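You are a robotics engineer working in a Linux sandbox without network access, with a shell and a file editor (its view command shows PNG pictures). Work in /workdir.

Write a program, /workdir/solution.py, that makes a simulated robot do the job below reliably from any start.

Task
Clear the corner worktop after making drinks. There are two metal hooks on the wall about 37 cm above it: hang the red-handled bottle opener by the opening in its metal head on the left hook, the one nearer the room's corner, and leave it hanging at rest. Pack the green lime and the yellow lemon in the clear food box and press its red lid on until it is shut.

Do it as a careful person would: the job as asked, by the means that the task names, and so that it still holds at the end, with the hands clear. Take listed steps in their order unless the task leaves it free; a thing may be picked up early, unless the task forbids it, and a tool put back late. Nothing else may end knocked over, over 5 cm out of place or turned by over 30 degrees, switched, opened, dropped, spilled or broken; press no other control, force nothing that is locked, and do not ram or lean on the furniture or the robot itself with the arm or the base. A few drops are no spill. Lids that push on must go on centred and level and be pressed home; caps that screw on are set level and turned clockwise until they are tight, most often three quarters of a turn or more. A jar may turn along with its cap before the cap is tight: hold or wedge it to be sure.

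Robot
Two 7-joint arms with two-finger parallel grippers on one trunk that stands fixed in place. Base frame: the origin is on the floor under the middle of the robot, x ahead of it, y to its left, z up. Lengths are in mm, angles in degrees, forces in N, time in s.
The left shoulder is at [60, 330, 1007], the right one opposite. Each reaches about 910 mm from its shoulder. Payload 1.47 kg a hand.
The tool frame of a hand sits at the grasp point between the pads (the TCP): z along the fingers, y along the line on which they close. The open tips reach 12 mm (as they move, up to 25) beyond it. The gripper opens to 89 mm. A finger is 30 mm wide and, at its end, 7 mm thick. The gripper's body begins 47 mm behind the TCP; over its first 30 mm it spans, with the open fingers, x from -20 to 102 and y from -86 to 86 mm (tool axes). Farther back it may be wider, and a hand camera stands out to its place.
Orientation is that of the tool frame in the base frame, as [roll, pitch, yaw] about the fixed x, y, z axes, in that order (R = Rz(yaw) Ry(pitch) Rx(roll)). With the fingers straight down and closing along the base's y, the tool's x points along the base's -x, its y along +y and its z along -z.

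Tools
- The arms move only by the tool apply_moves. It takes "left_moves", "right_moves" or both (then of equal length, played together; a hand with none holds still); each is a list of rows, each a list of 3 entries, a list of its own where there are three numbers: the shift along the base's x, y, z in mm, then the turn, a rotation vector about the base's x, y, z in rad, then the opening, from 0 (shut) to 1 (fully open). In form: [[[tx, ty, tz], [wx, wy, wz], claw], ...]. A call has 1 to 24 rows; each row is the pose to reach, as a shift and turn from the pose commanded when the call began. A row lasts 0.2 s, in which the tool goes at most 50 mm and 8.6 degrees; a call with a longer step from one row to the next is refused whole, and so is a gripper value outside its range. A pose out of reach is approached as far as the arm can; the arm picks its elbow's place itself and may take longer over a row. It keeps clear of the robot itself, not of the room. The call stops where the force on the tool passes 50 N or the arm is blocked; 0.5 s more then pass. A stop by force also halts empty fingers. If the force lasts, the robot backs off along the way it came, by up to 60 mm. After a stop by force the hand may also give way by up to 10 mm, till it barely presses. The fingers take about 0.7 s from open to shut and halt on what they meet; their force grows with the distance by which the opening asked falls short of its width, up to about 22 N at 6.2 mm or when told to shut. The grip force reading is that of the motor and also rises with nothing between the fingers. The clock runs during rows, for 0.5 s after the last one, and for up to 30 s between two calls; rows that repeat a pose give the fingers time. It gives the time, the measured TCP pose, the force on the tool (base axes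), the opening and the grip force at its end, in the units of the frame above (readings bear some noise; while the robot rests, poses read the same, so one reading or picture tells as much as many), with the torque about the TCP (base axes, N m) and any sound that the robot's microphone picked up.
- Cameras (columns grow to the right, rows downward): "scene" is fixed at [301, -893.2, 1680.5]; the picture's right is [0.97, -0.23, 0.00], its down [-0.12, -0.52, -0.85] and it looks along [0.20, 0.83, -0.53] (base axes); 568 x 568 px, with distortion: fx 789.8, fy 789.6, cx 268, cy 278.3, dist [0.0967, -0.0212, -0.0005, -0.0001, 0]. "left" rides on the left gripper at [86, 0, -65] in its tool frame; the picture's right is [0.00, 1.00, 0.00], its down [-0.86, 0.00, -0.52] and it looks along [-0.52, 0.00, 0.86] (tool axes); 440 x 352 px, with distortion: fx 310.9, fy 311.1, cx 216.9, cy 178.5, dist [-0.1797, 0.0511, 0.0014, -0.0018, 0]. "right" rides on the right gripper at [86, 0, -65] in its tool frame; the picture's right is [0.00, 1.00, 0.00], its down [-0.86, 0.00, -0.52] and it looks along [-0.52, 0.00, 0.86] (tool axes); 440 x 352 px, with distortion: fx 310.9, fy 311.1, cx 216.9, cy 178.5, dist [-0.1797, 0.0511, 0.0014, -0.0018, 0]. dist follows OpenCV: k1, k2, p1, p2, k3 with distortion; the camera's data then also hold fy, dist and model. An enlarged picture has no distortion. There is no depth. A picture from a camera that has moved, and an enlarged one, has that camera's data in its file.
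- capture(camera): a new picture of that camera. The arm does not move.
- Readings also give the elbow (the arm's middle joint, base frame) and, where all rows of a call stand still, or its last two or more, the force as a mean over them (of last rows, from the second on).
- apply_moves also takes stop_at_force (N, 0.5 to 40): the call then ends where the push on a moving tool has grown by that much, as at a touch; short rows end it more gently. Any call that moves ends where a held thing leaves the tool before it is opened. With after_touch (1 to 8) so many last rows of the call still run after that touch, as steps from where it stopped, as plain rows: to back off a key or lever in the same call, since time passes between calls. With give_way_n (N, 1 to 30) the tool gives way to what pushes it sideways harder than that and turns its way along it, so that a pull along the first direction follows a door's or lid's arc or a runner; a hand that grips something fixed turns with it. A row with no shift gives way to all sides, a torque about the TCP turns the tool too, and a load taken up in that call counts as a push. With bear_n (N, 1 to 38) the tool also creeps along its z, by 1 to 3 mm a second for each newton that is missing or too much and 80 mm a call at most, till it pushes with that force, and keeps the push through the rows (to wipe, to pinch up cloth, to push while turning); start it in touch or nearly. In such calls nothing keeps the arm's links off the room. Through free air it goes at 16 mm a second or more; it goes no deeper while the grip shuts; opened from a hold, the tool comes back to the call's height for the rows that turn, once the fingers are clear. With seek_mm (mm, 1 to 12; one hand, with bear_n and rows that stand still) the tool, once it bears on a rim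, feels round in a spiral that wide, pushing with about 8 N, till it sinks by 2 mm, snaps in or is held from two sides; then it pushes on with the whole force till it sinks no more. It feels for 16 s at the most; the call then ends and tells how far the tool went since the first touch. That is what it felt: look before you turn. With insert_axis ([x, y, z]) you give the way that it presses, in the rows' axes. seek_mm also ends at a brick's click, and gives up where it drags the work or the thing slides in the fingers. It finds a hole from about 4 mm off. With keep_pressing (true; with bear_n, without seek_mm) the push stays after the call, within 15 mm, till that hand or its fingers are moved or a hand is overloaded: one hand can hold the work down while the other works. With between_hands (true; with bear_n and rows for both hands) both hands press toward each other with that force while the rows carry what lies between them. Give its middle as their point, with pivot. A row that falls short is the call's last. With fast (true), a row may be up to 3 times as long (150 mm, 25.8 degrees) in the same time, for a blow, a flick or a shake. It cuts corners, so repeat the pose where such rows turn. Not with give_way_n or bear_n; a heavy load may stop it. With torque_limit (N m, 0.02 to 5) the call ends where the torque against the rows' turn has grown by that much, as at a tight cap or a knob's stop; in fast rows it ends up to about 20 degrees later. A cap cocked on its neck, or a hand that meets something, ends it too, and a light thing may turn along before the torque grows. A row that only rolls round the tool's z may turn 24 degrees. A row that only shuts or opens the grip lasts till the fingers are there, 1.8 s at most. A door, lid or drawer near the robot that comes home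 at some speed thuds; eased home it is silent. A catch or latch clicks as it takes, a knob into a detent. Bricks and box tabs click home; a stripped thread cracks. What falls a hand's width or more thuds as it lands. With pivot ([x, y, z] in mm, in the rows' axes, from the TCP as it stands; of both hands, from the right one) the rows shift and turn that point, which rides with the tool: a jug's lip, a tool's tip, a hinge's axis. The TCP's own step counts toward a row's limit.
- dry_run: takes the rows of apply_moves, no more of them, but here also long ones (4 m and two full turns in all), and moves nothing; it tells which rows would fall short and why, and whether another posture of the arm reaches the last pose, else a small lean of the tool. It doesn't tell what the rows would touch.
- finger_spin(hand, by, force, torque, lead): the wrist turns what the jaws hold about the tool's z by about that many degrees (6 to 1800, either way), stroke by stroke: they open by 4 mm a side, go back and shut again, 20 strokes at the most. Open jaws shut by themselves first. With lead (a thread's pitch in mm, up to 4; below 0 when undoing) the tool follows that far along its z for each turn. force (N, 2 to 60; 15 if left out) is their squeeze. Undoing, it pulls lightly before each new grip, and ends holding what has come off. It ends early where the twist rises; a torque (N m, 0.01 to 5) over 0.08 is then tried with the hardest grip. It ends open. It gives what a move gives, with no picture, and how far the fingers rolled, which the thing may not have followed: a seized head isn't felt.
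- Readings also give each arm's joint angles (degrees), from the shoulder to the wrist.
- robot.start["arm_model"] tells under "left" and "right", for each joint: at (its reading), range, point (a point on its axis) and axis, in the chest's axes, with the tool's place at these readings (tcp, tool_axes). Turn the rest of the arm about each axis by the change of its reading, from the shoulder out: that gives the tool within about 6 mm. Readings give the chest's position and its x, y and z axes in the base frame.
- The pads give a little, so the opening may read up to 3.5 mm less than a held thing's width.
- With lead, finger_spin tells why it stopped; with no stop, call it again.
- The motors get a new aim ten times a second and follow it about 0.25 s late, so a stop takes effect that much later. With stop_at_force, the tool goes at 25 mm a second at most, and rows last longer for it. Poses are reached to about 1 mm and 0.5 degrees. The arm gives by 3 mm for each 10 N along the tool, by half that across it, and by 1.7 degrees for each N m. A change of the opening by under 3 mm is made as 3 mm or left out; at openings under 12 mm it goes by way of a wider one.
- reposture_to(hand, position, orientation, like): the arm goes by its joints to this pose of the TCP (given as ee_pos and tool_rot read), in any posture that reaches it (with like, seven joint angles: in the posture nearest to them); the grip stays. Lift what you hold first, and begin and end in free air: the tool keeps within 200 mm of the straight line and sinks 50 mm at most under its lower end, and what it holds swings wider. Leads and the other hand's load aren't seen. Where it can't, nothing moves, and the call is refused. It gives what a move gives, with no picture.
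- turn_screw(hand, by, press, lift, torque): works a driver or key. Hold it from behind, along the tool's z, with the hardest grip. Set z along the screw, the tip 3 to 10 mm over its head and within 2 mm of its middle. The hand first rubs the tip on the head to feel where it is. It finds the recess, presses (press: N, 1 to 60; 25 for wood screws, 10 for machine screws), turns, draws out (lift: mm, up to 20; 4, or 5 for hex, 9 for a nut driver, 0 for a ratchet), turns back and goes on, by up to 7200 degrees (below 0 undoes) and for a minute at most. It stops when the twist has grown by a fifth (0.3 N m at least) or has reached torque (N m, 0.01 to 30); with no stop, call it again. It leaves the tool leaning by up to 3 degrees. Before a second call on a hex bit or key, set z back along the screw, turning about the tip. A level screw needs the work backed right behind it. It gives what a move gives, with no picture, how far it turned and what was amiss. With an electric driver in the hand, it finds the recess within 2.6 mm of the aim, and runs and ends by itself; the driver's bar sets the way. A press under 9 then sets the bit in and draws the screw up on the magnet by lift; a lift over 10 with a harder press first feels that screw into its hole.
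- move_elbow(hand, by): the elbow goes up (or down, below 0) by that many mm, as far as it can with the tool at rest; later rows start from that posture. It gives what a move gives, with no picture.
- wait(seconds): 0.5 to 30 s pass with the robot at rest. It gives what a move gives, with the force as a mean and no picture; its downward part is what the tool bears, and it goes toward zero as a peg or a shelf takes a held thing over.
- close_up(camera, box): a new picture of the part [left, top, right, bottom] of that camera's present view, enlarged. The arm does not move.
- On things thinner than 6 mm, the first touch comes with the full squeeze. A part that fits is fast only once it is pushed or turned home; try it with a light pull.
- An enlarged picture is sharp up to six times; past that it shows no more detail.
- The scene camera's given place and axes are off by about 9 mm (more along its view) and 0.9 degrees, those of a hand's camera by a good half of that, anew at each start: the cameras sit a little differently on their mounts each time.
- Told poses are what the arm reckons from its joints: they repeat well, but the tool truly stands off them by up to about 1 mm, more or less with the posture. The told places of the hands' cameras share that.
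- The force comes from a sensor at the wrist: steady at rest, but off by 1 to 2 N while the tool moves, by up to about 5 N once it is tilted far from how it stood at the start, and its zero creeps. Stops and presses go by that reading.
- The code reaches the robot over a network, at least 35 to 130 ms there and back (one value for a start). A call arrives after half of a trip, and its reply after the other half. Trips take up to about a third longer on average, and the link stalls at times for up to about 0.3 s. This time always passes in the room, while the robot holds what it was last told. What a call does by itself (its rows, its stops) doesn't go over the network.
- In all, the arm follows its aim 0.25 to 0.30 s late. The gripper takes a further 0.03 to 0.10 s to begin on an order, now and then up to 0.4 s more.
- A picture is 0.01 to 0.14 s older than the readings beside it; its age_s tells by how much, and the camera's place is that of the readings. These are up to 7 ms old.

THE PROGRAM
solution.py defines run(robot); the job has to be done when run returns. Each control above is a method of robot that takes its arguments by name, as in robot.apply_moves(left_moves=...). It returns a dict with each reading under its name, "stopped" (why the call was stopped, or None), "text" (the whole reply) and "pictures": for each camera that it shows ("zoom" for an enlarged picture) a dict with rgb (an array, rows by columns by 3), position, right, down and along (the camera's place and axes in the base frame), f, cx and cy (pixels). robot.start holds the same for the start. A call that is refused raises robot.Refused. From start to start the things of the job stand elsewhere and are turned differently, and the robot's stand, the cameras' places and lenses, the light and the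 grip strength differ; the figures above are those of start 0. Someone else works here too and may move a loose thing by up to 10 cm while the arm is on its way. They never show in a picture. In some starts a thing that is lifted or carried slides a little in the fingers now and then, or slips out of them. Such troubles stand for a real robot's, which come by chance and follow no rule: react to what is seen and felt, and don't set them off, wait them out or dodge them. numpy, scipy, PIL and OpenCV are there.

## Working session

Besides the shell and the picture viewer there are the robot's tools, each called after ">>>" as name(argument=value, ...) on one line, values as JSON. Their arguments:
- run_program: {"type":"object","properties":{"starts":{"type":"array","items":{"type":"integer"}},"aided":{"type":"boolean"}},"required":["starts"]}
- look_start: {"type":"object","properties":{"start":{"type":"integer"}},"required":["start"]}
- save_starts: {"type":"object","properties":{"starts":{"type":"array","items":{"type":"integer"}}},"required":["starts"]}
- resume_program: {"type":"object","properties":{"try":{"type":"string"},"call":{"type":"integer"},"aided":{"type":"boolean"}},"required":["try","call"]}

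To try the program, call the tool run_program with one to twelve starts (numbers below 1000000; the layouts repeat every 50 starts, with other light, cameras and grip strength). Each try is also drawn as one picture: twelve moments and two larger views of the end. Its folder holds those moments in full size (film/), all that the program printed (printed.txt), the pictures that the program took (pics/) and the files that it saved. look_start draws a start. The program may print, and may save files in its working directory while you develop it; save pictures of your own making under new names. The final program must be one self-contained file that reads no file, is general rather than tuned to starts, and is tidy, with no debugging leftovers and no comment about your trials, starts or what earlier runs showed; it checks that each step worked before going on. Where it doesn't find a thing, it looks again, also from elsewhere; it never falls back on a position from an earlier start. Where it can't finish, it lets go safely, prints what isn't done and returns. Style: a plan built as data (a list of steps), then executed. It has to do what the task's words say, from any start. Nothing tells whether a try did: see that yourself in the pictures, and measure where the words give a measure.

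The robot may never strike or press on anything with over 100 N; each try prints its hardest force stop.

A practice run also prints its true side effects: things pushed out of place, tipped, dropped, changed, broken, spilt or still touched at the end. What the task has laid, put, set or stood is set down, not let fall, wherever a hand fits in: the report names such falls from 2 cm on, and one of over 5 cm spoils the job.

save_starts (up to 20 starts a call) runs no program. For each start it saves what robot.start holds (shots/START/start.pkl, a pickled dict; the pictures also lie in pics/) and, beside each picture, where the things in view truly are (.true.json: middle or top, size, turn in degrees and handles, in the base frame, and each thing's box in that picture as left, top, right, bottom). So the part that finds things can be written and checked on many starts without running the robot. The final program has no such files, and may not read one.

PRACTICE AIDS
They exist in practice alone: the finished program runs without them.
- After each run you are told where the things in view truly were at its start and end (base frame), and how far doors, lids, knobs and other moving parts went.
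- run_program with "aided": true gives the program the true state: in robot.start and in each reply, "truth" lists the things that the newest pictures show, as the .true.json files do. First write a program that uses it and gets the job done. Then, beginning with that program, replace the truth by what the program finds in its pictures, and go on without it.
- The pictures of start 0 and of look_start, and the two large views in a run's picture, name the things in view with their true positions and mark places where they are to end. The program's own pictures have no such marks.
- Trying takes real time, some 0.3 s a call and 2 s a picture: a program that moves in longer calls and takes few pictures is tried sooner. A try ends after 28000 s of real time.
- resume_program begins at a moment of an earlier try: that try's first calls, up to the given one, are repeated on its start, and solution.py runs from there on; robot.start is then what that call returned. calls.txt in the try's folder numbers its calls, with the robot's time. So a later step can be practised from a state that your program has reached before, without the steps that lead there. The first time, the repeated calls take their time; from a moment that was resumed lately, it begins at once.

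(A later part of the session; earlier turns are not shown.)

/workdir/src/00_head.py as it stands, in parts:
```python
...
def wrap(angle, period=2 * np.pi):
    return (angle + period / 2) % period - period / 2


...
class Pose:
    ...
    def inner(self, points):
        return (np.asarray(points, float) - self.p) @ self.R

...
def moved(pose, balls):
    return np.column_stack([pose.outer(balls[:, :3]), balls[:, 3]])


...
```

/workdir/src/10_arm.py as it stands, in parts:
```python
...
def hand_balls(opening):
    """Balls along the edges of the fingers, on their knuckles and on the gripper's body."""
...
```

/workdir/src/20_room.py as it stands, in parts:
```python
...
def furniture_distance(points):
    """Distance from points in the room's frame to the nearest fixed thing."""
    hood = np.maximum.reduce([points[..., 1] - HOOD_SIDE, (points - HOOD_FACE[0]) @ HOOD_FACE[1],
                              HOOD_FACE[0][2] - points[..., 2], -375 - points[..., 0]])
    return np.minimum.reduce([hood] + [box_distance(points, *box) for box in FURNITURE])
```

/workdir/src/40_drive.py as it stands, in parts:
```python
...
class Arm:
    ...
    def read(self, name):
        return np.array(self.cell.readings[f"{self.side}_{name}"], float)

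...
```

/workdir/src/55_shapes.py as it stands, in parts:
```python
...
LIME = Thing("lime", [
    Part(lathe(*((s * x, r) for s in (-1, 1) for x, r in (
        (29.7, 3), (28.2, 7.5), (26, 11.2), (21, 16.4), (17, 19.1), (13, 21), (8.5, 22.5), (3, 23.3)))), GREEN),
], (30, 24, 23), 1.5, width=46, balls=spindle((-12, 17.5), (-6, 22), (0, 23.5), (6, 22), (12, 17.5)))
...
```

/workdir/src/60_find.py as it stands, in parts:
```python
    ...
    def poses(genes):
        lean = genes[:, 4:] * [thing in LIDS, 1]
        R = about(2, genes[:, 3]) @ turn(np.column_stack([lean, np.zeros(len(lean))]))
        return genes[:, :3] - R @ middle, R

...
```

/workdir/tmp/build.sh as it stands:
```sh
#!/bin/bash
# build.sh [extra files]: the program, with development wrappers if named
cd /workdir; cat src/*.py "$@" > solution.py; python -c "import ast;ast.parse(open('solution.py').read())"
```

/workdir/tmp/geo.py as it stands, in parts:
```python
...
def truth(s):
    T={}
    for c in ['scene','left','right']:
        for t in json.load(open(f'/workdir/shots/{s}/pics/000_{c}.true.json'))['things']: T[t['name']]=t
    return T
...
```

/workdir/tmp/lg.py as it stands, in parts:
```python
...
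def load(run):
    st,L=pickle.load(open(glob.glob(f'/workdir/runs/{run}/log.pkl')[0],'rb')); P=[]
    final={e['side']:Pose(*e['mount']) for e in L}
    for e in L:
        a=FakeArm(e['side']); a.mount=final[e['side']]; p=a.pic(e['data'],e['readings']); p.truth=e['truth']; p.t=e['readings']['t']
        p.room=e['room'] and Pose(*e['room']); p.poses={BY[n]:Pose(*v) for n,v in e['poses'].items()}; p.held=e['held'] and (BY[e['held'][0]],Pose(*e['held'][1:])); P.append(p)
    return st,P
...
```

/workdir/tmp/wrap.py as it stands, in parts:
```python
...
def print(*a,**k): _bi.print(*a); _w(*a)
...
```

```bash
cd /workdir; cat src/80_steps.py
```

```text
# ---------------------------------------------------------------- getting one's bearings

def find_corner(cell):
    if cell.room:
        for arm in cell.arms.values():
            arm.glide(Pose(arm.pose.p, turn(0.3 * Z) @ arm.pose.R))
            arm.rest = arm.q
            cell.overviews.append(cell.look(arm))
    found = find_room(cell.overviews)
    cell.room = found.pose
    if found.support < 0.15:
        raise Setback("the corner of the worktop is not to be made out")


def ready_arm(side, cell):
    """Measure where the arm's camera sits, look the corner over with it and choose a place for the arm to rest."""
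    arm, room = cell.arms[side], cell.room
    arm.grip(FULL_OPENING)
    y = {"left": -200, "right": -420}[side] + cell.rng.uniform(-60, 60)
    arm.move(views(room.outer([0, y, 240]), [room.R @ [1, s, -0.2] for s in (0, 0.4)], (280, 380, 480))
             + views(room.outer([y / 2 - 130, 0, 240]), [room.R @ [s, 1, -0.2] for s in (0.4, 1)], (280, 380)))
    found = measure_mount(cell.look(arm))
    arm.mount = found.pose if found.support > SURE else CAMERA_MOUNT
    if found.support <= SURE:
        raise Setback(f"the {side} fingers are not to be made out")
    slants = [room.R @ [x, y, -1] for x, y in ((0.5, 0.5), (0.6, 0), (1, 0.5), (1, 0))]
    arm.move(views(room.outer([-200, -200, 0]), slants, (480, 560)))
    cell.overviews.append(cell.look(arm))
    cell.room = fit_room([picture for picture in cell.overviews if picture.arm in cell.ready], room, 25).pose
    outward = 1 if side == "left" else -1
    arm.move([(0, [Pose(np.array([x, outward * y, 1300.0]), axes(-Z, -X))]) for x, y in ((250, 350), (200, 280))])
    arm.rest = arm.q


def find_things(cell):
    if not cell.ready:
        raise Setback("neither arm is ready")
    for thing, picture in product(THINGS, cell.overviews):
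        if thing not in cell.poses:
            cell.spot(picture, thing, 0.7)


# ---------------------------------------------------------------- the bottle opener

RING_BAR = 67.0         # where, along the opener, its head bears on the hook
HANGING = Pose(np.array([-20.0, 0, -114]), axes(-X, Z))
# The head's way onto the hook, from the middle of the plate: into the wall, up, and the opener's lean in degrees.
THREADING = [(-80, 5, 55), (-22, -5, 55), (-22, -40, 55), (-21, -41, 32), (-21, -41, 8), (-20, -56, 8)]


def find_left_hook(cell):
    room = cell.room

    def look_at(target, slants, distance):
        ways = views(target, [room.R @ [1, y, z] for y, z in product(slants, (0, -0.3))], [distance])
        return cell.look_from(lambda arm: ways, target)

    # The plates mirror the room, so that from some sides they look like the wall: each attempt takes another side.
    slant = (0, 0.35, -0.3)[cell.tries[PLATE] % 3] + cell.rng.uniform(-0.1, 0.1)
    cell.tries[PLATE] += 1
    plates = find_hooks(look_at(room.outer([0, cell.rng.uniform(-420, -340), 410]), (slant, slant / 2), 430), room)
    if not plates or plates[0].gap(plates[-1])[0] < 100:
        raise Setback("the two hooks are not to be seen")
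    pictures = [look_at(plates[0].p, slants, 200) for slants in ((-0.5, -0.2), (0.3, 0.6))]
    found = fit(pictures, PLATE.parts, plates[0], ON_WALL, 10, PLATE.roughness)
    if found.merit < SURE:
        raise Setback("the left hook is not to be made out")
    cell.hook = Pose(found.pose.p, room.R)
    cell.room = room @ Pose((room.inner(found.pose.p)[0] - BACK_WALL) * X)


def hanging_ways(cell, in_hand):
    if in_hand.R[0, 0] < 0:
        return []
    ways = []
    for swing in (0, -0.25, 0.25):
        poses = [cell.hook @ level([x, 0, z], swing) @ Pose(np.zeros(3), about(1, np.radians(lean)) @ HANGING.R)
                 @ Pose(-RING_BAR * X) @ in_hand.inverse() for x, z, lean in THREADING]
        if cell.clearances(np.array([moved(pose, hand_balls(45)) for pose in poses]), THINGS)[0] > 5:
            ways.append((4 * abs(swing), poses + approach(poses[-1])[1::-1]))
    return ways


def thread(arm, way):
    """Pass the opener's head over the hook and lower it. Tells whether the hook bears it; if not, backs out."""
    way_out = []
    try:
        for before, pose in zip(way, way[1:-1]):
            way_out.insert(0, before)
            if arm.feel(pose, 3, 5) > 3:
                return False
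        way_out.insert(0, way[-2])
        if arm.feel(way[-1], 1.5, 1) < 1.5:
            return False
        way_out = []
        return True
    finally:
        arm.retreat(way_out)


def hang_opener(cell):
    arm = pick_up(cell, OPENER, partial(hanging_ways, cell))
    for _ in range(3):
        arm.move(hanging_ways(cell, arm.in_hand))
        cell.look(arm)
        if thread(arm, arm.move(hanging_ways(cell, arm.in_hand))[:len(THREADING)]):
            let_go(cell, arm, 24)
            return back_away(arm)
    raise Setback("the opener does not get onto the hook")


def opener_hangs(cell):
    if OPENER in cell.poses and cell.poses[OPENER].p[2] < WORKTOP_HEIGHT + 2 * CLUTTER_HEIGHT:
        return False
    pose = cell.poses[OPENER] = cell.hook @ HANGING
    ways = views(pose.p, [cell.room.R @ [1, y, -0.3] for y in (0, -0.4, 0.4)], [260])
    picture = cell.look_from(lambda arm: ways, pose.p)
    for count in range(20):
        found = fit([picture], OPENER.parts[:1], pose, (8, 15, 5, 0, 0.05, 0.2), 20, OPENER.roughness)
        if found.merit < SURE or found.pose.gap(cell.poses[OPENER])[0] > 25:
            break
        if count and found.pose.gap(pose)[0] < 1:
            return True
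        pose, picture = found.pose, cell.look(picture.arm)
    cell.lose(OPENER, cell.missing.get(OPENER, pose))
    return False


# ---------------------------------------------------------------- the fruit

RELEASE_GAP = 6.0
# How high over the box's floor each fruit is let go: lower down, the fingers have no room to open.
RELEASE_HEIGHT = {LIME: 3.0, LEMON: 10.0}


def placings(cell, fruit, in_hand, width, height):
    """Tool poses that hold a fruit that high over the box's floor, the best for each turn of the hand: (cost, pose)."""
    box = cell.poses[BOX]
    others = [moved(box.inverse() @ cell.poses[other], other.balls) for other in FRUIT
              if other is not fruit and other in cell.poses and cell.in_box(cell.poses[other].p)]
    fingers = hand_balls(width + RELEASE_GAP)[len(PALM_BALLS):]
    places = np.mgrid[-45:46:1.5, -3:3.1:1.5, :1].reshape(3, -1).T
    middle = (BOX_FLOOR - BOX.half[2] + fruit.half[2]) * Z
    found = []
    for yaw in np.radians([90 * k + a for k in range(4) for a in (0, 10, 37, 41, 45, 49, 53, 80)]):
        R = about(2, yaw) @ FINGERS_DOWN
        tool = Pose(middle + height * Z - R @ in_hand.p, R)
        balls = np.vstack([moved(level(middle, (tool @ in_hand).yaw), fruit.balls), moved(tool, fingers)])
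        points = balls[:, :3] + places[:, None]
        distance = np.minimum.reduce([tub_distance(points)] + [ball_distance(other, points) + 1 for other in others])
        room = (distance - balls[:, 3]).min(axis=1)
        cost = 0.25 * np.maximum(3 - room, 0) ** 2
        if fruit is LIME and not others:
            cost += 0.4 * np.maximum(33 - np.abs(places[:, 0]), 0) + 4 * (abs(np.cos(yaw)) > 0.3)
        else:
            cost += 0.05 * np.maximum(np.abs(places[:, 0]) - 22, 0)
        for end in (-1, 1):
            k = np.where(end * places[:, 0] >= 0, cost - 0.001 * room, np.inf).argmin()
            if room[k] > -2.5:
                found.append((cost[k], box @ tool.shifted(places[k])))
    return found


def packing_ways(cell, fruit, in_hand, width=None, height=None):
    """Ways from a pose with a view of the box, over it and down into it."""
    if fruit is LEMON and abs(in_hand.R[0, 0]) < 0.8:
        return []
    ways = []
    for cost, tool in placings(cell, fruit, in_hand, width or fruit.width - 2.5, height or RELEASE_HEIGHT[fruit]):
        ahead = tool.inner(cell.poses[BOX].p)[0]
        lookout = tool.shifted((LIFT + 15) * Z + (ahead - 65) * tool.R[:, 0])
        cost += brink(cell, [lookout @ in_hand]) / 3 - ahead / 100
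        ways.append((cost, [lookout, tool.shifted((LIFT - 10) * Z), tool]))
    return sorted(ways, key=lambda way: way[0])[:24]


def box_stays(cell, arm, least=SURE):
    """Look at the box and what is in it. Tells whether it is about where it was; if it is not seen, looks again."""
    before = cell.poses[BOX]
    packed = {fruit: before.inverse() @ cell.poses[fruit] for fruit in FRUIT
              if fruit in cell.poses and cell.in_box(cell.poses[fruit].p)}
    picture = cell.look(arm)
    if not cell.spot(picture, BOX, least):
        arm.move([(rise / -100, [arm.pose.shifted(rise * Z)]) for rise in (140, 90, 40)])
        picture = cell.look(arm)
        if not cell.spot(picture, BOX):
            cell.lose(BOX, before)
            raise Setback("the food box is not to be seen")
        before = None
    for fruit, pose in packed.items():
        cell.poses[fruit] = cell.poses[BOX] @ pose
        cell.spot(picture, fruit, 0.7)
    return before is not None and np.all(np.less(cell.poses[BOX].gap(before), (12, 0.12)))


def lower_into_box(cell, arm, height):
    """Lower a fruit into the box and let go. Tells whether that was done; if not, it is held over the box again."""
    fruit = arm.held
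    way = arm.move(packing_ways(cell, fruit, arm.in_hand, arm.width, height))
    for least in (SURE, 0.45):
        if not box_stays(cell, arm, least):
            return False
        ways = packing_ways(cell, fruit, arm.in_hand, arm.width, height) or [(0, way)]
        way = min(ways, key=lambda other: other[0] + np.dot(other[1][-1].gap(way[-1]), (0.05, 3)))[1]
        arm.move([(0, way[1:])])
    try:
        if arm.feel(way[-1], 2.5) > 7:
            return False
        if not let_go(cell, arm, RELEASE_GAP):
            arm.grip(0)
            arm.held = fruit
            del cell.poses[fruit]
        return not arm.held
    finally:
        arm.retreat([way[1]])


def fetch_box(cell, things):
    """See that the box stands where an arm can bring each of the things to it."""
    def choices(thing):
        onward = partial(covering_ways, cell) if thing is LID else partial(packing_ways, cell, thing)
        return [(hold.in_hand, onward(hold.in_hand)) for hold in holds(thing) if hold.cost == 0]

    def in_reach(thing):
        return any(Space(arm, thing.width, moved(in_hand, thing.balls)).best_way(ways, arm.q)[1]
                   for in_hand, ways in choices(thing) for arm in cell.ready)

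    for _ in range(5):
        cell.find(BOX)
        if not any(ways for _, ways in choices(things[0])):
            raise Setback(f"the food box has no room for the {things[0].name}")
        if all(map(in_reach, things)):
            return
        drag(cell, BOX, handy_pull(cell, BOX))
    raise Setback("the food box stays out of reach")


def pack(fruit, cell):
    fetch_box(cell, (fruit, LID))
    arm = pick_up(cell, fruit, partial(packing_ways, cell, fruit))
    if not any(lower_into_box(cell, arm, RELEASE_HEIGHT[fruit] + more) for more in (0, 0, 3, 6, 12)):
        raise Setback(f"the {fruit.name} does not get down into the box")
    cell.poses[fruit] = cell.laid(fruit, cell.poses[fruit])


def is_packed(fruit, cell):
    """Whether the fruit lies in the box, and if it is the first, leaves room for the second."""
    cell.find(BOX)
    picture = cell.look_down(cell.poses[BOX].p, (240, 290))
    cell.survey(picture, fruit)
    for thing in (BOX, fruit):
        if not cell.spot(picture, thing, 0.7):
            cell.lose(thing, cell.poses.get(thing) or cell.missing[thing])
            cell.find(thing)
    if not cell.in_box(cell.poses[fruit].p) or cell.poses[fruit].p[2] > cell.poses[BOX].p[2] + 10:
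        return False
    if LEMON in cell.poses and cell.in_box(cell.poses[LEMON].p):
        return True
    upright = min(holds(LEMON), key=lambda hold: hold.cost)
    return any(cost < 2 for cost, _ in placings(cell, LEMON, upright.in_hand, LEMON.width - 2.5, RELEASE_HEIGHT[LEMON]))


# ---------------------------------------------------------------- the lid

SEATED = 31.0           # the lid's middle above the box's, when it lies on but is not yet shut
LID_HINGE = np.array([0, 47.0, -3])     # where the lid's free side meets the box's rim
# The lid's way onto the box: how far beyond its place, how high, and how many degrees its held side is raised.
# From a view of the box it comes down beyond it and is drawn on: its tabs and its free side square the box up.
COVERING = [(92, 80, 0), (58, 24, 8), (58, 2.5, 8), (-3, 2.5, 8), (-2.3, 2.5, 0), (-2.3, -OVERSHOOT, 0), (-2.3, 45, 0)]


def covering_ways(cell, in_hand):
    in_hand = in_hand @ level(np.zeros(3), np.pi * (in_hand.inverse().p[1] > 0))
    ways = [[cell.poses[BOX] @ level(SEATED * Z, yaw) @ Pose(LID_HINGE + [0, y, z], turn(-np.radians(raised) * X))
             @ Pose(-LID_HINGE) for y, z, raised in COVERING] for yaw in (0, np.pi)]
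    return [(brink(cell, poses), [pose @ in_hand.inverse() for pose in poses]) for poses in ways]


def slide_lid_on(cell, arm, slack):
    """Lay the lid on the box, where the lemon may keep it up by slack mm, and let go.

    Tells whether that was done; if not, the lid is held over the box again.
    """
    arm.move(covering_ways(cell, arm.in_hand))
    if not box_stays(cell, arm, 0.5):
        return False
    way = min((poses for _, poses in covering_ways(cell, arm.in_hand)), key=lambda poses: poses[0].gap(arm.pose)[1])
    arm.glide(way[1])
    try:
        if any(arm.feel(pose, 5, 4) > 4 for pose in way[2:-2]) or not -3 < arm.feel(way[-2], 2, 2) - OVERSHOOT < slack:
            return False
        cell.look(arm)
        if (arm.pose @ arm.in_hand).R[2, 2] < np.cos(slack / 60):
            return False
        let_go(cell, arm, 12)
        return True
    finally:
        arm.retreat([arm.pose.shifted((way[-1].p[2] - arm.pose.p[2]) * Z)])


def put_lid_on(cell):
    fetch_box(cell, (LID,))
    arm = pick_up(cell, LID, partial(covering_ways, cell))
    if not any(slide_lid_on(cell, arm, slack) for slack in (3, 4, 5, 6)):
        raise Setback("the lid does not settle on the box")


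def lid_lies_on(cell, slack=6.0):
    if BOX in cell.poses:
        seated = cell.poses[BOX] @ Pose(SEATED * Z)
        picture = cell.look_down(seated.p, (220, 280))
        found = best_fit([picture], LID, either_way(LID, seated), (12, 12, 2, 0.05, 0.05, 0.15), 20)
        off = seated.inner(found.pose.p)
        centred = np.all(np.abs(off) < (8, 12, 6))
        if found.merit > SURE and centred and off[2] < slack and found.pose.R[2, 2] > np.cos(slack / 60):
            cell.poses[LID], cell.poses[BOX] = found.pose, cell.laid(BOX, found.pose)
            return True
    if LID in cell.poses and not lies_flat(LID, cell.poses[LID]):
        cell.lose(LID, cell.poses[LID])
    return False


def press_lid(cell):
    """Press the lid's middle with the shut fingers, harder each time, till it snaps and stays shut."""
    top = cell.poses[BOX].outer((SEATED + RECESS) * Z)
    tools = [Pose(top, about(2, yaw) @ FINGERS_DOWN).backed(tip_reach(0)) for yaw in np.arange(8) * np.pi / 4]
    ways = [(0, [tool.backed(50), tool.backed(-OVERSHOOT)]) for tool in tools]
    arm = handiest_arm(cell, ways)
    arm.grip(0)
    above, deepest = arm.move(ways)
    if not stays(cell, arm, LID, 8):
        raise Setback("the food box has been moved")
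    try:
        for forces in ((20, 30, 38), (38,), (38,), (38,)):
            if not -4 < arm.feel(deepest, 2, 2) - OVERSHOOT < 7:
                raise Setback("the lid does not lie level on the box")
            for force in forces:
                if not cell.shut:
                    arm.rows([arm.pose] * 12, bear_n=force)
            arm.glide(deepest.backed(25), 3)
            arm.call("wait", seconds=2)
            if cell.shut:
                return
        raise Setback("the lid does not stay shut")
    finally:
        arm.retreat([above.backed(30)])


def is_shut(cell):
    return cell.shut


def put_box_back(cell):
    """If the box has been drawn or pushed from its place, slide it back by its lid."""
    if not cell.box_home:
        return
    for _ in range(5):
        if not lid_lies_on(cell):
            cell.find(LID)
            cell.poses[BOX] = cell.laid(BOX, cell.poses[LID])
        before = cell.poses[BOX]
        gap = (cell.box_home.p - before.p) * [1, 1, 0]
        if np.linalg.norm(gap) < 30:
            return
        pull = unit(gap) * min(np.linalg.norm(gap) - 10, LONGEST_PULL)
        if drag(cell, LID, pull):
            cell.poses[BOX] = before.shifted(pull)
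    raise Setback("the food box does not get back to its place")


def withdraw_hands(cell):
    for arm in sorted(cell.arms.values(), key=lambda arm: arm.resting):
        arm.withdraw()


# ---------------------------------------------------------------- the plan

@dataclass
class Step:
    name: str
    act: Callable
    check: Callable = None      # a look at the result, where the act does not check it itself
    needs: str = None           # the step that must have worked before
    recheck: Callable = None    # after a failure, a look at whether that earlier step has to be done again


PLAN = [
    Step("find the corner", find_corner),
    Step("ready the right arm", partial(ready_arm, "right"), needs="find the corner"),
    Step("ready the left arm", partial(ready_arm, "left"), needs="find the corner"),
    Step("look the worktop over", find_things, needs="find the corner"),
    Step("find the left hook", find_left_hook, needs="look the worktop over"),
    Step("hang the bottle opener", hang_opener, opener_hangs, "find the left hook"),
    Step("pack the lime", partial(pack, LIME), partial(is_packed, LIME), "look the worktop over"),
    Step("pack the lemon", partial(pack, LEMON), partial(is_packed, LEMON), "pack the lime", partial(is_packed, LIME)),
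    Step("put the lid on", put_lid_on, lid_lies_on, "pack the lemon"),
    Step("press the lid shut", press_lid, needs="put the lid on", recheck=partial(lid_lies_on, slack=2.5)),
    Step("put the food box back", put_box_back, needs="press the lid shut"),
    Step("leave the lid shut", withdraw_hands, is_shut, "press the lid shut", is_shut),
    Step("withdraw the hands", withdraw_hands, needs="find the corner"),
]
ATTEMPTS = 6
SPARE_ATTEMPTS = 18     # for attempts that end because something slips out of the hand


def tried(action, *arguments):
    """Do something, and say what stood in the way if it did not work. Tells whether it worked."""
    try:
        return action(*arguments) is not False
    except Exception as setback:
        print(f"Setback: {setback}.")
        return False


def attempt(cell, action):
    """Try an action, and set down what a hand still holds afterward."""
    worked = tried(action, cell)
    for arm in cell.arms.values():
        if arm.held:
            tried(set_down, cell, arm)
    return worked


def carry_out(cell, step):
    earlier = next((other for other in PLAN if other.name == step.needs), None)
    count, slips = 0, cell.slips
    while count < ATTEMPTS + min(cell.slips - slips, SPARE_ATTEMPTS):
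        count += 1
        worked = attempt(cell, step.act)
        if attempt(cell, step.check) if step.check else worked:
            return True
        if step.recheck and not attempt(cell, step.recheck) and not carry_out(cell, earlier):
            break
    return False


def run(robot):
    cell, done = Cell(robot), {None}
    for step in PLAN:
        if step.needs in done and carry_out(cell, step):
            done.add(step.name)
        else:
            print(f"Not done: {step.name}.")
```

```bash
cd /workdir; ls runs/053_start243 runs/053_start243/film runs/053_start243/pics | head -90 | tr '\n' ' '; cat tmp/lg.py | head -50
```

```text
runs/053_start243: calls.txt dev.txt film film.png log.pkl pics printed.txt solution.py states.pkl trace.pkl  runs/053_start243/film: 00_0s.png 01_23s.png 02_48s.png 03_71s.png 04_93s.png 05_120s.png 06_150s.png 07_191s.png 08_240s.png 09_299s.png 10_371s.png 11_439s.png  runs/053_start243/pics: 000_left.json 000_left.png 000_right.json 000_right.png 000_scene.json 000_scene.png 005_right.json 005_right.png 010_right.json 010_right.png 022_left.json 022_left.png 026_left.json 026_left.png 032_left.json 032_left.png 041_left.json 041_left.png 049_left.json 049_left.png 058_left.json 058_left.png 061_left.json 061_left.png 073_left.json 073_left.png 090_left.json 090_left.png 091_left.json 091_left.png 099_left.json 099_left.png 102_left.json 102_left.png 110_left.json 110_left.png 112_left.json 112_left.png 123_left.json 123_left.png 125_left.json 125_left.png 131_left.json 131_left.png 144_left.json 144_left.png 149_left.json 149_left.png 151_left.json 151_left.png 157_left.json 157_left.png 169_left.json 169_left.png 176_left.json 176_left.png 178_left.json 178_left.png 184_left.json 184_left.png 186_left.json 186_left.png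 194_left.json import pickle,time,glob,sys,types
exec(''.join(open(f).read() for f in sorted(glob.glob('/workdir/src/*.py'))))
sys.path.insert(0,'/workdir/tmp'); import geo; from mont import mont
np.set_printoptions(precision=1,suppress=True,linewidth=170)
_s=open('/workdir/tmp/vz.py').read(); exec(_s[_s.index('def trueroom'):_s.index('MOUNTS=')]); exec(_s[_s.index('def rect('):])
BY={t.name:t for t in THINGS+(UPTURNED,)}
def load(run):
    st,L=pickle.load(open(glob.glob(f'/workdir/runs/{run}/log.pkl')[0],'rb')); P=[]
    final={e['side']:Pose(*e['mount']) for e in L}
    for e in L:
        a=FakeArm(e['side']); a.mount=final[e['side']]; p=a.pic(e['data'],e['readings']); p.truth=e['truth']; p.t=e['readings']['t']
        p.room=e['room'] and Pose(*e['room']); p.poses={BY[n]:Pose(*v) for n,v in e['poses'].items()}; p.held=e['held'] and (BY[e['held'][0]],Pose(*e['held'][1:])); P.append(p)
    return st,P
def tp(p,th):
    t=p.truth.get(th.name); return t and level(t['centre'],np.radians(t['yaw']))
def show(run,ids,cols=3,sc=1,g=0.7,overlay=True):
    st,P=load(run); ims=[]
    for i in ids:
        p=P[i]; items=[(t.parts,q) for t,q in p.poses.items()]+([(p.held[0].parts,p.tool@p.held[1])] if p.held else [])
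        im=draw(p,items if overlay else [],sc,g); cv2.putText(im,'#%d %s t=%.0f'%(i,p.arm.side,p.t),(3,12),0,0.45,(0,255,255)); ims.append(im)
    mont(ims,cols,'/workdir/tmp/m1.png',1)
if __name__=='__main__': show(sys.argv[1],eval('['+sys.argv[2]+']'),*(eval(a) for a in sys.argv[3:]))
```

View /workdir/runs/053_start243/film.png

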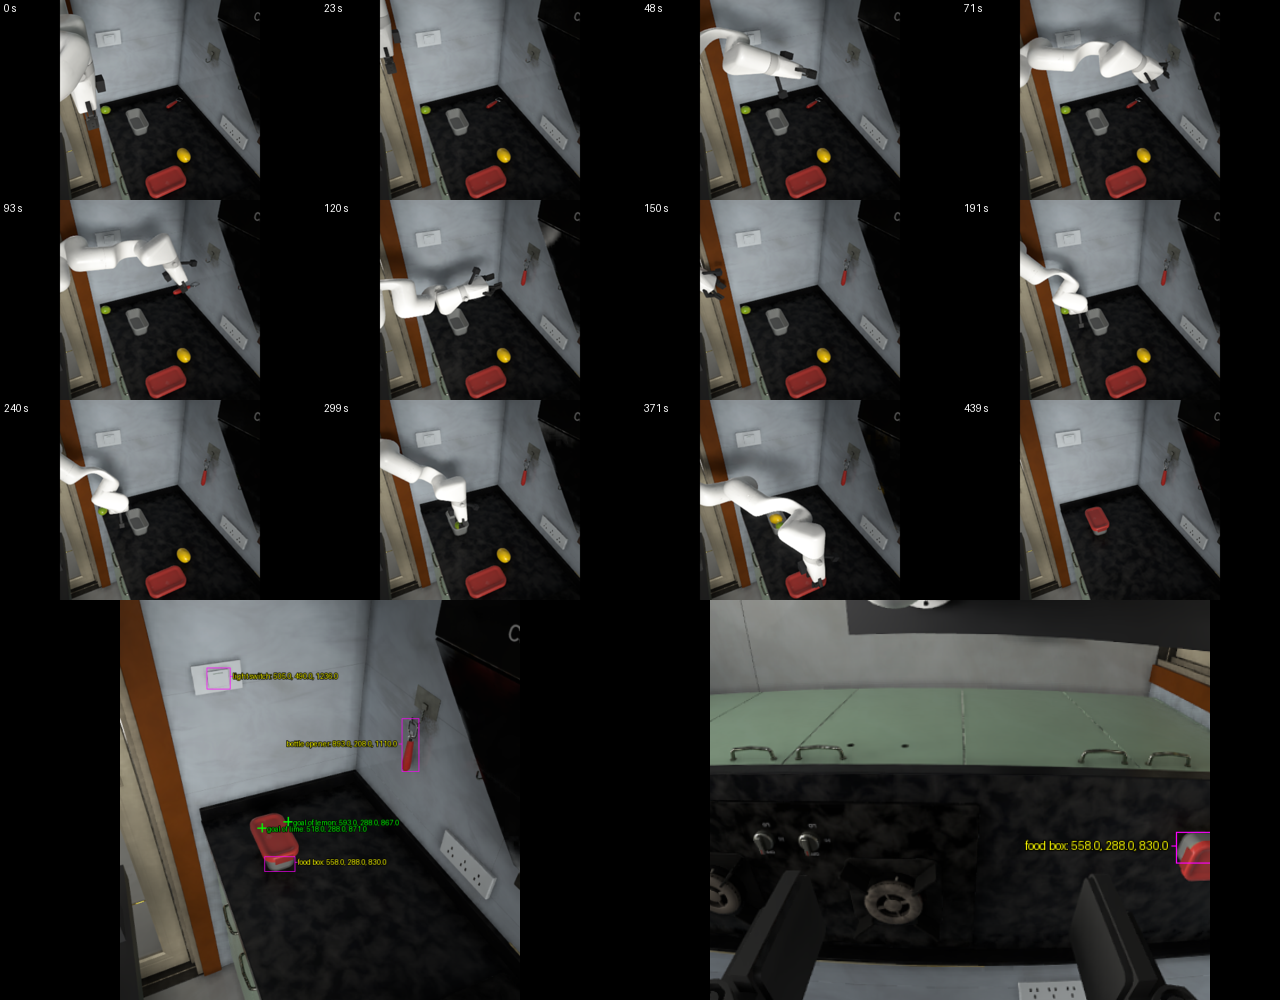

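```bash
cd /workdir/tmp; export OMP_NUM_THREADS=1; python lg.py 053_start243 12,13,16,18,26,27 3 1 0.6 True; python - <<'E'
import sys; sys.argv=['x']
exec(open('/workdir/tmp/lg.py').read().split("if __name__")[0])
st,P=load('053_start243')
for i in (12,13,16,18,22,26,27):
    p=P[i]; t=p.truth.get('lime'); print(i,p.t,t and (t['centre'],t['size'],t['yaw']), p.room.inner(np.array(t['centre'])) if t else None, p.tool.p, p.tool.R[:,1].round(2), p.tool.R[:,2].round(2))
print(P[13].room.p, np.degrees(P[13].room.yaw))
E
cat ../src/55_shapes.py | sed -n 1,145p | grep -n -i -A6 "lime" | head -40; grep -n "^ *7[2-9]\|^ *8[0-3]" ../runs/053_start243/calls.txt | cut -c1-220
```

```text
12 129.9 ([425.0, 462.0, 823.0], [59.0, 48.0, 46.0], 178.0) [-502.9  -39.5   23. ] [428.1 421.8 946. ] [-0.3 -0.8 -0.5] [-0.   0.5 -0.8]
13 134.1 ([425.0, 462.0, 823.0], [59.0, 48.0, 46.0], 178.0) [-502.9  -39.5   23. ] [429.9 421.  881. ] [-0.3 -0.8 -0.5] [-0.   0.5 -0.8]
16 161.1 ([425.0, 462.0, 823.0], [59.0, 48.0, 46.0], 178.0) [-502.9  -39.5   23. ] [419.1 410.3 988.3] [0.6 0.7 0.2] [-0.1  0.4 -0.9]
18 176.0 ([425.0, 462.0, 823.0], [59.0, 48.0, 46.0], 178.0) [-502.9  -39.5   23. ] [419.7 422.3 973.7] [-1.   0.1  0. ] [ 0.1  0.7 -0.7]
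22 223.5 ([424.0, 461.0, 823.0], [59.0, 48.0, 46.0], -173.0) [-503.9  -40.5   23. ] [419.6 420.8 973.8] [-1.   0.1  0. ] [ 0.1  0.7 -0.7]
26 270.9 ([407.0, 462.0, 823.0], [59.0, 48.0, 46.0], -139.0) [-520.9  -39.5   23. ] [408.5 426.9 945. ] [-1.  -0.1  0. ] [-0.   0.5 -0.9]
27 275.2 ([407.0, 462.0, 823.0], [59.0, 48.0, 46.0], -139.0) [-520.9  -39.5   23. ] [408.5 426.9 879.1] [-1.  -0.1  0. ] [-0.   0.5 -0.9]
[927.9 500.9 800. ] -0.07186692208511207
120:LIME = Thing("lime", [
121-    Part(lathe(*((s * x, r) for s in (-1, 1) for x, r in (
122-        (29.7, 3), (28.2, 7.5), (26, 11.2), (21, 16.4), (17, 19.1), (13, 21), (8.5, 22.5), (3, 23.3)))), GREEN),
123-], (30, 24, 23), 1.5, width=46, balls=spindle((-12, 17.5), (-6, 22), (0, 23.5), (6, 22), (12, 17.5)))
124-LEMON = Thing("lemon", [
125-    Part(lathe((-44, 2), (-37, 11.5), (-30, 19), (-25, 22.4), (-20, 25), (-14, 26.9), (-8, 28), (0, 28.6), (8, 28.2),
126-               (16, 26.9), (21, 25.3), (26, 23), (30, 20.2), (33, 17), (36.5, 12), (39.5, 5)), YELLOW),
--
143:THINGS = (BOX, LID, OPENER, LIME, LEMON)
144:FRUIT = (LIME, LEMON)
145-LIDS = (LID, UPTURNED)
72:72 123.2 s apply_moves
73:73 124.8 s reposture_to
74:74 126.2 s reposture_to
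75:75 127.3 s reposture_to
76:76 128.7 s reposture_to
77:77 129.9 s reposture_to
78:78 130.4 s capture
79:79 134.1 s apply_moves
80:80 134.7 s capture
81:81 136.0 s apply_moves
82:82 139.9 s apply_moves
83:83 141.1 s apply_moves
```

View /workdir/tmp/m1.png

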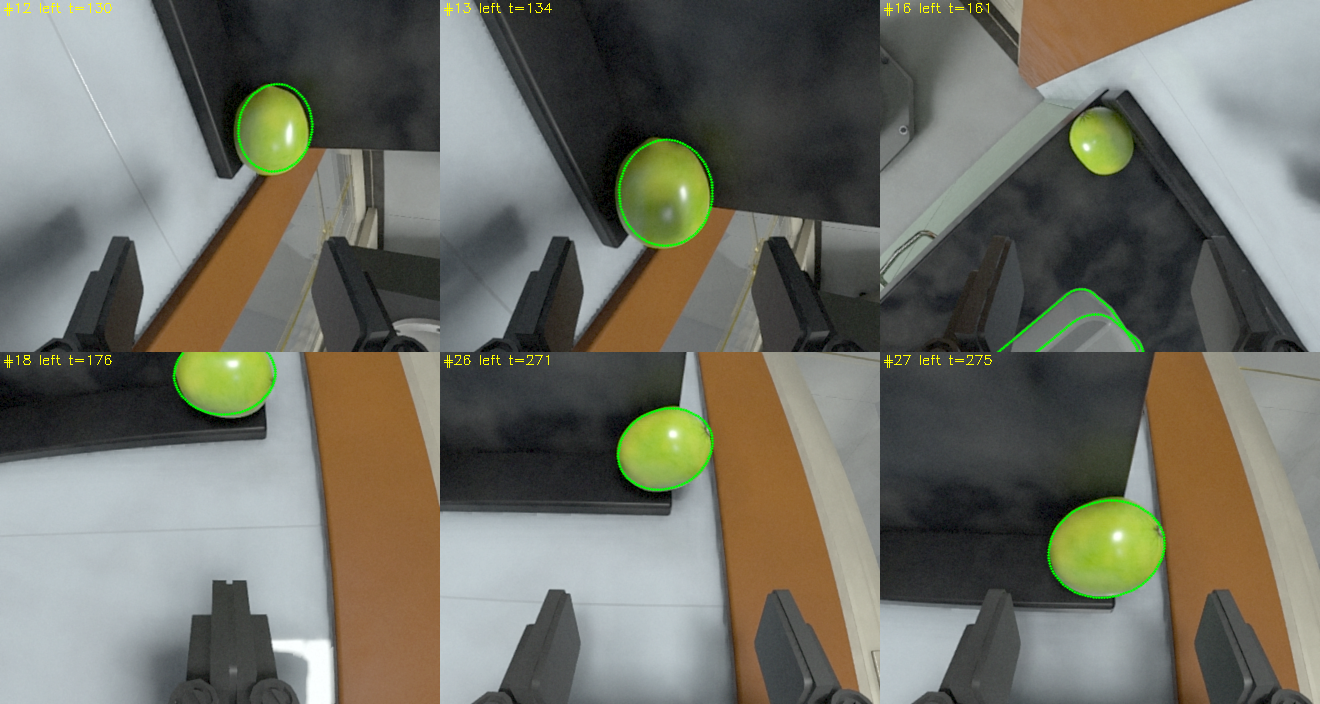

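```bash
cd /workdir/tmp; export OMP_NUM_THREADS=1; grep -n -A22 "^def hand_balls\|^def tip_reach" ../src/10_arm.py | head -60; python - <<'E'
import sys; sys.argv=['x']
exec(open('/workdir/tmp/lg.py').read().split("if __name__")[0])
st,P=load('053_start243')
p=P[13]; room=p.room
tool=Pose(np.array([427.7,446.1,844.1]),p.tool.R)
b=moved(tool,hand_balls(68)); loc=room.inner(b[:,:3]); d=furniture_distance(loc)-b[:,3]
for k in np.argsort(d)[:8]: print(k,loc[k],b[k,3],round(d[k],1))
print(p.poses[LIME].p, np.degrees(p.poses[LIME].yaw))
E
ls -d ../runs/*start43 ../runs/*start93 ../runs/*start143 ../runs/*start193 2>/dev/null; for r in $(ls -d ../runs/*start43); do echo $r; grep -h "grasp lime\|DRAG lime\|round the lime" $r/dev.txt; done
```

```text
33:def tip_reach(opening):
34-    """How far the finger tips stand beyond the tool's centre point at this opening."""
35-    return np.sqrt(53.9 ** 2 - (opening / 2 - 9.6) ** 2) - 29.26
36-
37-
38:def hand_balls(opening):
39-    """Balls along the edges of the fingers, on their knuckles and on the gripper's body."""
40-    balls = [PALM_BALLS]
41-    for s in (-1, 1):
42-        y, z = opening / 2, tip_reach(opening)
43-        backs = [(x, s * (y + FINGER_END + FINGER_TAPER * b - 2.5), z - b, 2.5)
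44-                 for x in (-13, 13) for b in (2.5, 9, 16, 23, 30, 37, 44)]
45-        pads = [(x, s * (y + 2.5), z - b, 2.5) for x, b in ((-13, 2.5), (0, 2.5), (13, 2.5), (-13, 20), (13, 20))]
46-        knuckles = [(0, s * (y + 16), z - 62, 16), (0, s * (0.82 * y + 38), z - 0.4 * y - 64, 14)]
47-        balls += [backs, pads, knuckles]
48-    return np.vstack(balls)
49-
50-
51-class Kinematics:
52-    """One arm: joints about z and y by turns, with offsets at the elbow and the wrist."""
53-
54-    def __init__(self, start, side):
55-        model = start["arm_model"][side]
56-        points, spins, tcp = np.array(model["point"]), unit(model["axis"]), np.array(model["tcp"])
57-        for i, angle in enumerate(np.radians(model["at"])):
58-            back = turn(-angle * spins[i])
59-            tcp = points[i] + back @ (tcp - points[i])
60-            points[i + 1:] = points[i] + (points[i + 1:] - points[i]) @ back.T
29 [-477.1  -20.3   46.2] 2.5 5.0
20 [-476.3  -18.2   47.5] 2.5 5.3
41 [-500.   -81.7    8.4] 2.5 5.9
28 [-489.5  -17.1   48.5] 2.5 6.1
13 [-501.1  -11.8   52.1] 2.5 6.3
50 [-499.2  -79.6    9.7] 2.5 7.2
27 [-501.9  -13.9   50.8] 2.5 8.3
14 [-500.4  -13.9   58.5] 2.5 8.4
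[427.2 457.9 823. ] 159.51627821343052
../runs/038_start43
../runs/039_start43
../runs/040_start43
../runs/041_start43
../runs/042_start43
../runs/038_start43
 128.5 grasp lime ('left', [-0.33, 0.42, -0.85], 'k0', 'o68') 0.8s
 146.5 grasp lime ('left', [0.08, 0.53, -0.85], 'k0', 'o61') 0.9s
 161.8 grasp lime ('left', [-0.14, 0.51, -0.85], 'k0', 'o68') 0.9s
 168.6 grasp lime ('left', [-0.22, 0.48, -0.85], 'k0', 'o68') 1.1s
 185.0 grasp lime ('left', [0.07, 0.53, -0.85], 'k0', 'o61') 0.9s
 185.0 DRAG lime [26. -86.2 0. ]
 228.7 grasp lime ('left', [-0.3, 0.44, -0.85], 'k0', 'o68') 1.0s
 250.0 grasp lime ('left', [0.06, 0.53, -0.85], 'k0', 'o61') 0.9s
 278.2 grasp lime ('left', [-0.3, 0.44, -0.85], 'k0', 'o68') 0.9s
 300.2 grasp lime ('left', [0.08, 0.52, -0.85], 'k0', 'o61') 1.1s
 310.5 grasp lime ('left', [-0.14, 0.51, -0.85], 'k0', 'o68') 1.0s
Setback: the fingers do not get round the lime.
 350.3 grasp lime None 0.6s
 350.3 grasp lime None 1.0s
 350.3 DRAG lime [25.3 -86.4 0. ]
 399.4 grasp lime None 0.6s
 399.4 grasp lime None 0.6s
 399.4 DRAG lime [25.7 -86.3 0. ]
 412.6 grasp lime ('left', [-0.08, 0.7, -0.71], 'k0', 'o68') 1.1s
 426.3 grasp lime None 1.0s
 426.3 grasp lime None 0.8s
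 426.3 DRAG lime [25.6 -86.3 0. ]
 469.5 grasp lime ('left', [-0.03, 0.73, -0.68], 'k0', 'o61') 0.9s
 469.5 DRAG lime [25.8 -86.2 0. ]
 482.2 grasp lime ('left', [-0.09, 0.7, -0.71], 'k0', 'o68') 1.2s
 495.7 grasp lime None 0.6s
 495.7 grasp lime None 0.6s
 495.7 DRAG lime [25.8 -86.2 0. ]
 534.5 grasp lime ('left', [-0.16, 0.21, -0.97], 'k0', 'o68') 2.0s
../runs/039_start43
../runs/040_start43
../runs/041_start43
../runs/042_start43
```

```bash
cd /workdir/tmp; cat res.py | head -60; ls ev*.py; cat ev4.py | head -60; ls ../shots | wc -l
```

```text
"""res.py RUN STEP-PATTERN [experiment.py]: build a solution.py that goes on from that step of an earlier try."""
import pickle,sys,base64,subprocess
run,pat=sys.argv[1:3]
st,_=pickle.load(open(f'/workdir/runs/{run}/log.pkl','rb')); S=pickle.load(open(f'/workdir/runs/{run}/states.pkl','rb'))
name,state=next(s for s in S if pat in s[0])
blob=base64.b64encode(pickle.dumps(dict(name=name,state=state,start={k:st[k] for k in ('arm_model','chest position')}))).decode()
open('/workdir/tmp/res_gen.py','w').write('''
import base64 as _b64
_R=_pk.loads(_b64.b64decode(%r))
def _restore(robot):
    global Picture
    robot.start.update(_R['start']); P=Picture; Picture=lambda *a: None
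    robot.start.setdefault('pictures',{}); [robot.start['pictures'].setdefault(s,None) for s in SIDES]
    c=Cell(robot); Picture=P; c.overviews=[]; s=_R['state']; BY={t.name:t for t in THINGS+(UPTURNED,)}; Q=lambda p: p and Pose(*p)
    c.room,c.hook=Q(s['room']),Q(s['hook']); c.box_home=Q(s.get('home')); c.shut=s.get('shut',False); _N[0]=s['n']
    c.poses={BY[n]:Q(p) for n,p in s['poses'].items()}; c.missing={BY[n]:Q(p) for n,p in s['missing'].items()}
    for x,a in c.arms.items():
        d=s['arms'][x]; a.rest,a.aim=d['rest'],d['aim']
        if not np.allclose(d['mount'][0],CAMERA_MOUNT.p): a.mount=Q(d['mount'])
    return c
def _go(cell):
    k=[s.name for s in PLAN].index(_R['name']); done={None}|{s.name for s in PLAN[:k]}
    for step in PLAN[k:_UPTO]:
        if step.needs in done and carry_out(cell,step): done.add(step.name)
        else: print('Not done:',step.name)
_UPTO=None
def _run(robot): _go(_restore(robot))
'''%blob)
subprocess.run(['/workdir/tmp/build.sh','tmp/wrap.py','tmp/res_gen.py']+sys.argv[3:])
print(name,'call',state['n'])
ev.py
ev2.py
ev3.py
ev4.py
ev5.py
ev6.py
ev7.py
ev8.py
from lg import *
import glob
from multiprocessing import Pool
def job(run):
    st,P=load(run); out=[]
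    for i,pic in enumerate(P[:45]):
        t=pic.truth.get('lid')
        if not t or pic.held or not pic.room or not 805<t['centre'][2]<816: continue
        room=pic.room
        m=[search(pic,th,room) for th in LIDS]
        if max(f.seen for f in m)<0.8 or max(f.merit for f in m)<.5: continue
        d=np.array(t['centre'])-pic.camera.p
        out.append((t['centre'][2]<810,m[0].merit,m[1].merit,np.linalg.norm(d),run,i))
    return out
runs=[r.split('/')[-1] for p in sys.argv[1:] for r in sorted(glob.glob('/workdir/runs/'+p))]
R=sum(Pool(2).map(job,runs),[]); a=np.array([r[:4] for r in R],float)
for f in (0,1):
    b=a[a[:,0]==f]; print('flipped' if f else 'upright',len(b),'own',np.percentile(b[:,1+f],[0,5,50]).round(2).tolist(),'other',np.percentile(b[:,2-f],[50,95,100]).round(2).tolist(),'diff',np.percentile(b[:,1+f]-b[:,2-f],[0,5,25,50]).round(2).tolist())
for r in R:
    if r[1+int(r[0])]-r[2-int(r[0])]<0.02: print(r[0],'%.2f %.2f %.0f'%r[1:4],r[4:])
55
```

```bash
cd /workdir/runs; for r in 038* 043* 044* 045* 046* 047* 048* 049* 05*; do [ -f $r/dev.txt ] || continue; n=$(grep -c "DRAG l[ie]m\|DRAG bottle\|round the" $r/dev.txt); [ $n -gt 0 ] && echo "$r: $(grep -h "DRAG l[ie]m\|DRAG bottle\|round the" $r/dev.txt | sed 's/^ *[0-9.]* //; s/\[.*//; s/Setback: the fingers do not get//' | tr '\n' ';')"; done; cd ../tmp; export OMP_NUM_THREADS=1; python - <<'E'
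import sys; sys.argv=['x']
exec(open('/workdir/tmp/lg.py').read().split("if __name__")[0])
seen={}
for r in sorted(glob.glob('/workdir/runs/0[345]*_start*'),reverse=True):
    n=int(r.split('start')[1])%50
    if n in seen: continue
    try: st,L=pickle.load(open(r+'/log.pkl','rb'))
    except Exception: continue
    if len(L)<20 or L[0]['readings']['t']>30: continue
    room=Pose(*L[-1]['room']); d={}
    for e in L[:12]:
        for k,t in e['truth'].items():
            if k in('lime','lemon','bottle opener') and k not in d: d[k]=(room.inner(np.array(t['centre'],float))[:2].round(),round(np.degrees(wrap(np.radians(t['yaw'])-room.yaw,np.pi))))
    seen[n]=d
for n in sorted(seen):
    for k,(p,y) in seen[n].items():
        if p.max()>-95 or p[0]<-490: print(n,k,p,y)
print(len(seen))
E
```

```text
038_start30: DRAG bottle opener ;
038_start43: DRAG lime ; round the lime.;DRAG lime ;DRAG lime ;DRAG lime ;DRAG lime ;DRAG lime ;
051_start137: SB the fingers do not get round the lemon;SB the fingers do not get round the lemon;
052_start105: DRAG bottle opener ;
052_start107: DRAG bottle opener ;
052_start129: DRAG bottle opener ;DRAG bottle opener ;
053_start216: DRAG bottle opener ;
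053_start230: DRAG bottle opener ;
053_start243:  round the lime.;DRAG lime ;DRAG lime ;
0 bottle opener [-388.  -93.] -20
0 lemon [ -77. -502.] 83
5 bottle opener [ -68. -141.] -89
5 lemon [ -82. -636.] 0
7 bottle opener [ -79. -222.] -62
9 lemon [ -71. -360.] -8
10 lemon [ -79. -566.] 3
11 lime [-496. -259.] 0
11 lemon [ -71. -451.] -7
13 bottle opener [ -85. -168.] 83
13 lime [-390.  -82.] 87
13 lemon [ -80. -440.] 2
14 bottle opener [ -94. -457.] -68
16 bottle opener [-286.  -50.] -1
18 bottle opener [-306.  -66.] 17
20 lemon [ -92. -303.] 89
22 lemon [ -73. -449.] -1
26 lemon [ -68. -662.] 4
29 bottle opener [ -48. -388.] 88
30 bottle opener [-237.  -49.] -10
30 lime [-505. -134.] -6
32 lime [-504. -390.] -7
33 lime [-311.  -94.] -7
33 lemon [ -62. -364.] -2
34 bottle opener [-110.  -93.] 60
36 lime [-498. -170.] 1
38 lime [-474.  -84.] -83
39 bottle opener [-312.  -63.] -20
40 bottle opener [ -85. -240.] 36
40 lime [-461.  -71.] -85
43 bottle opener [ -91. -124.] 23
43 lime [-503.  -39.] -2
45 bottle opener [ -81. -104.] -87
48 bottle opener [-215.  -81.] 2
48 lemon [ -63. -449.] 89
50
```

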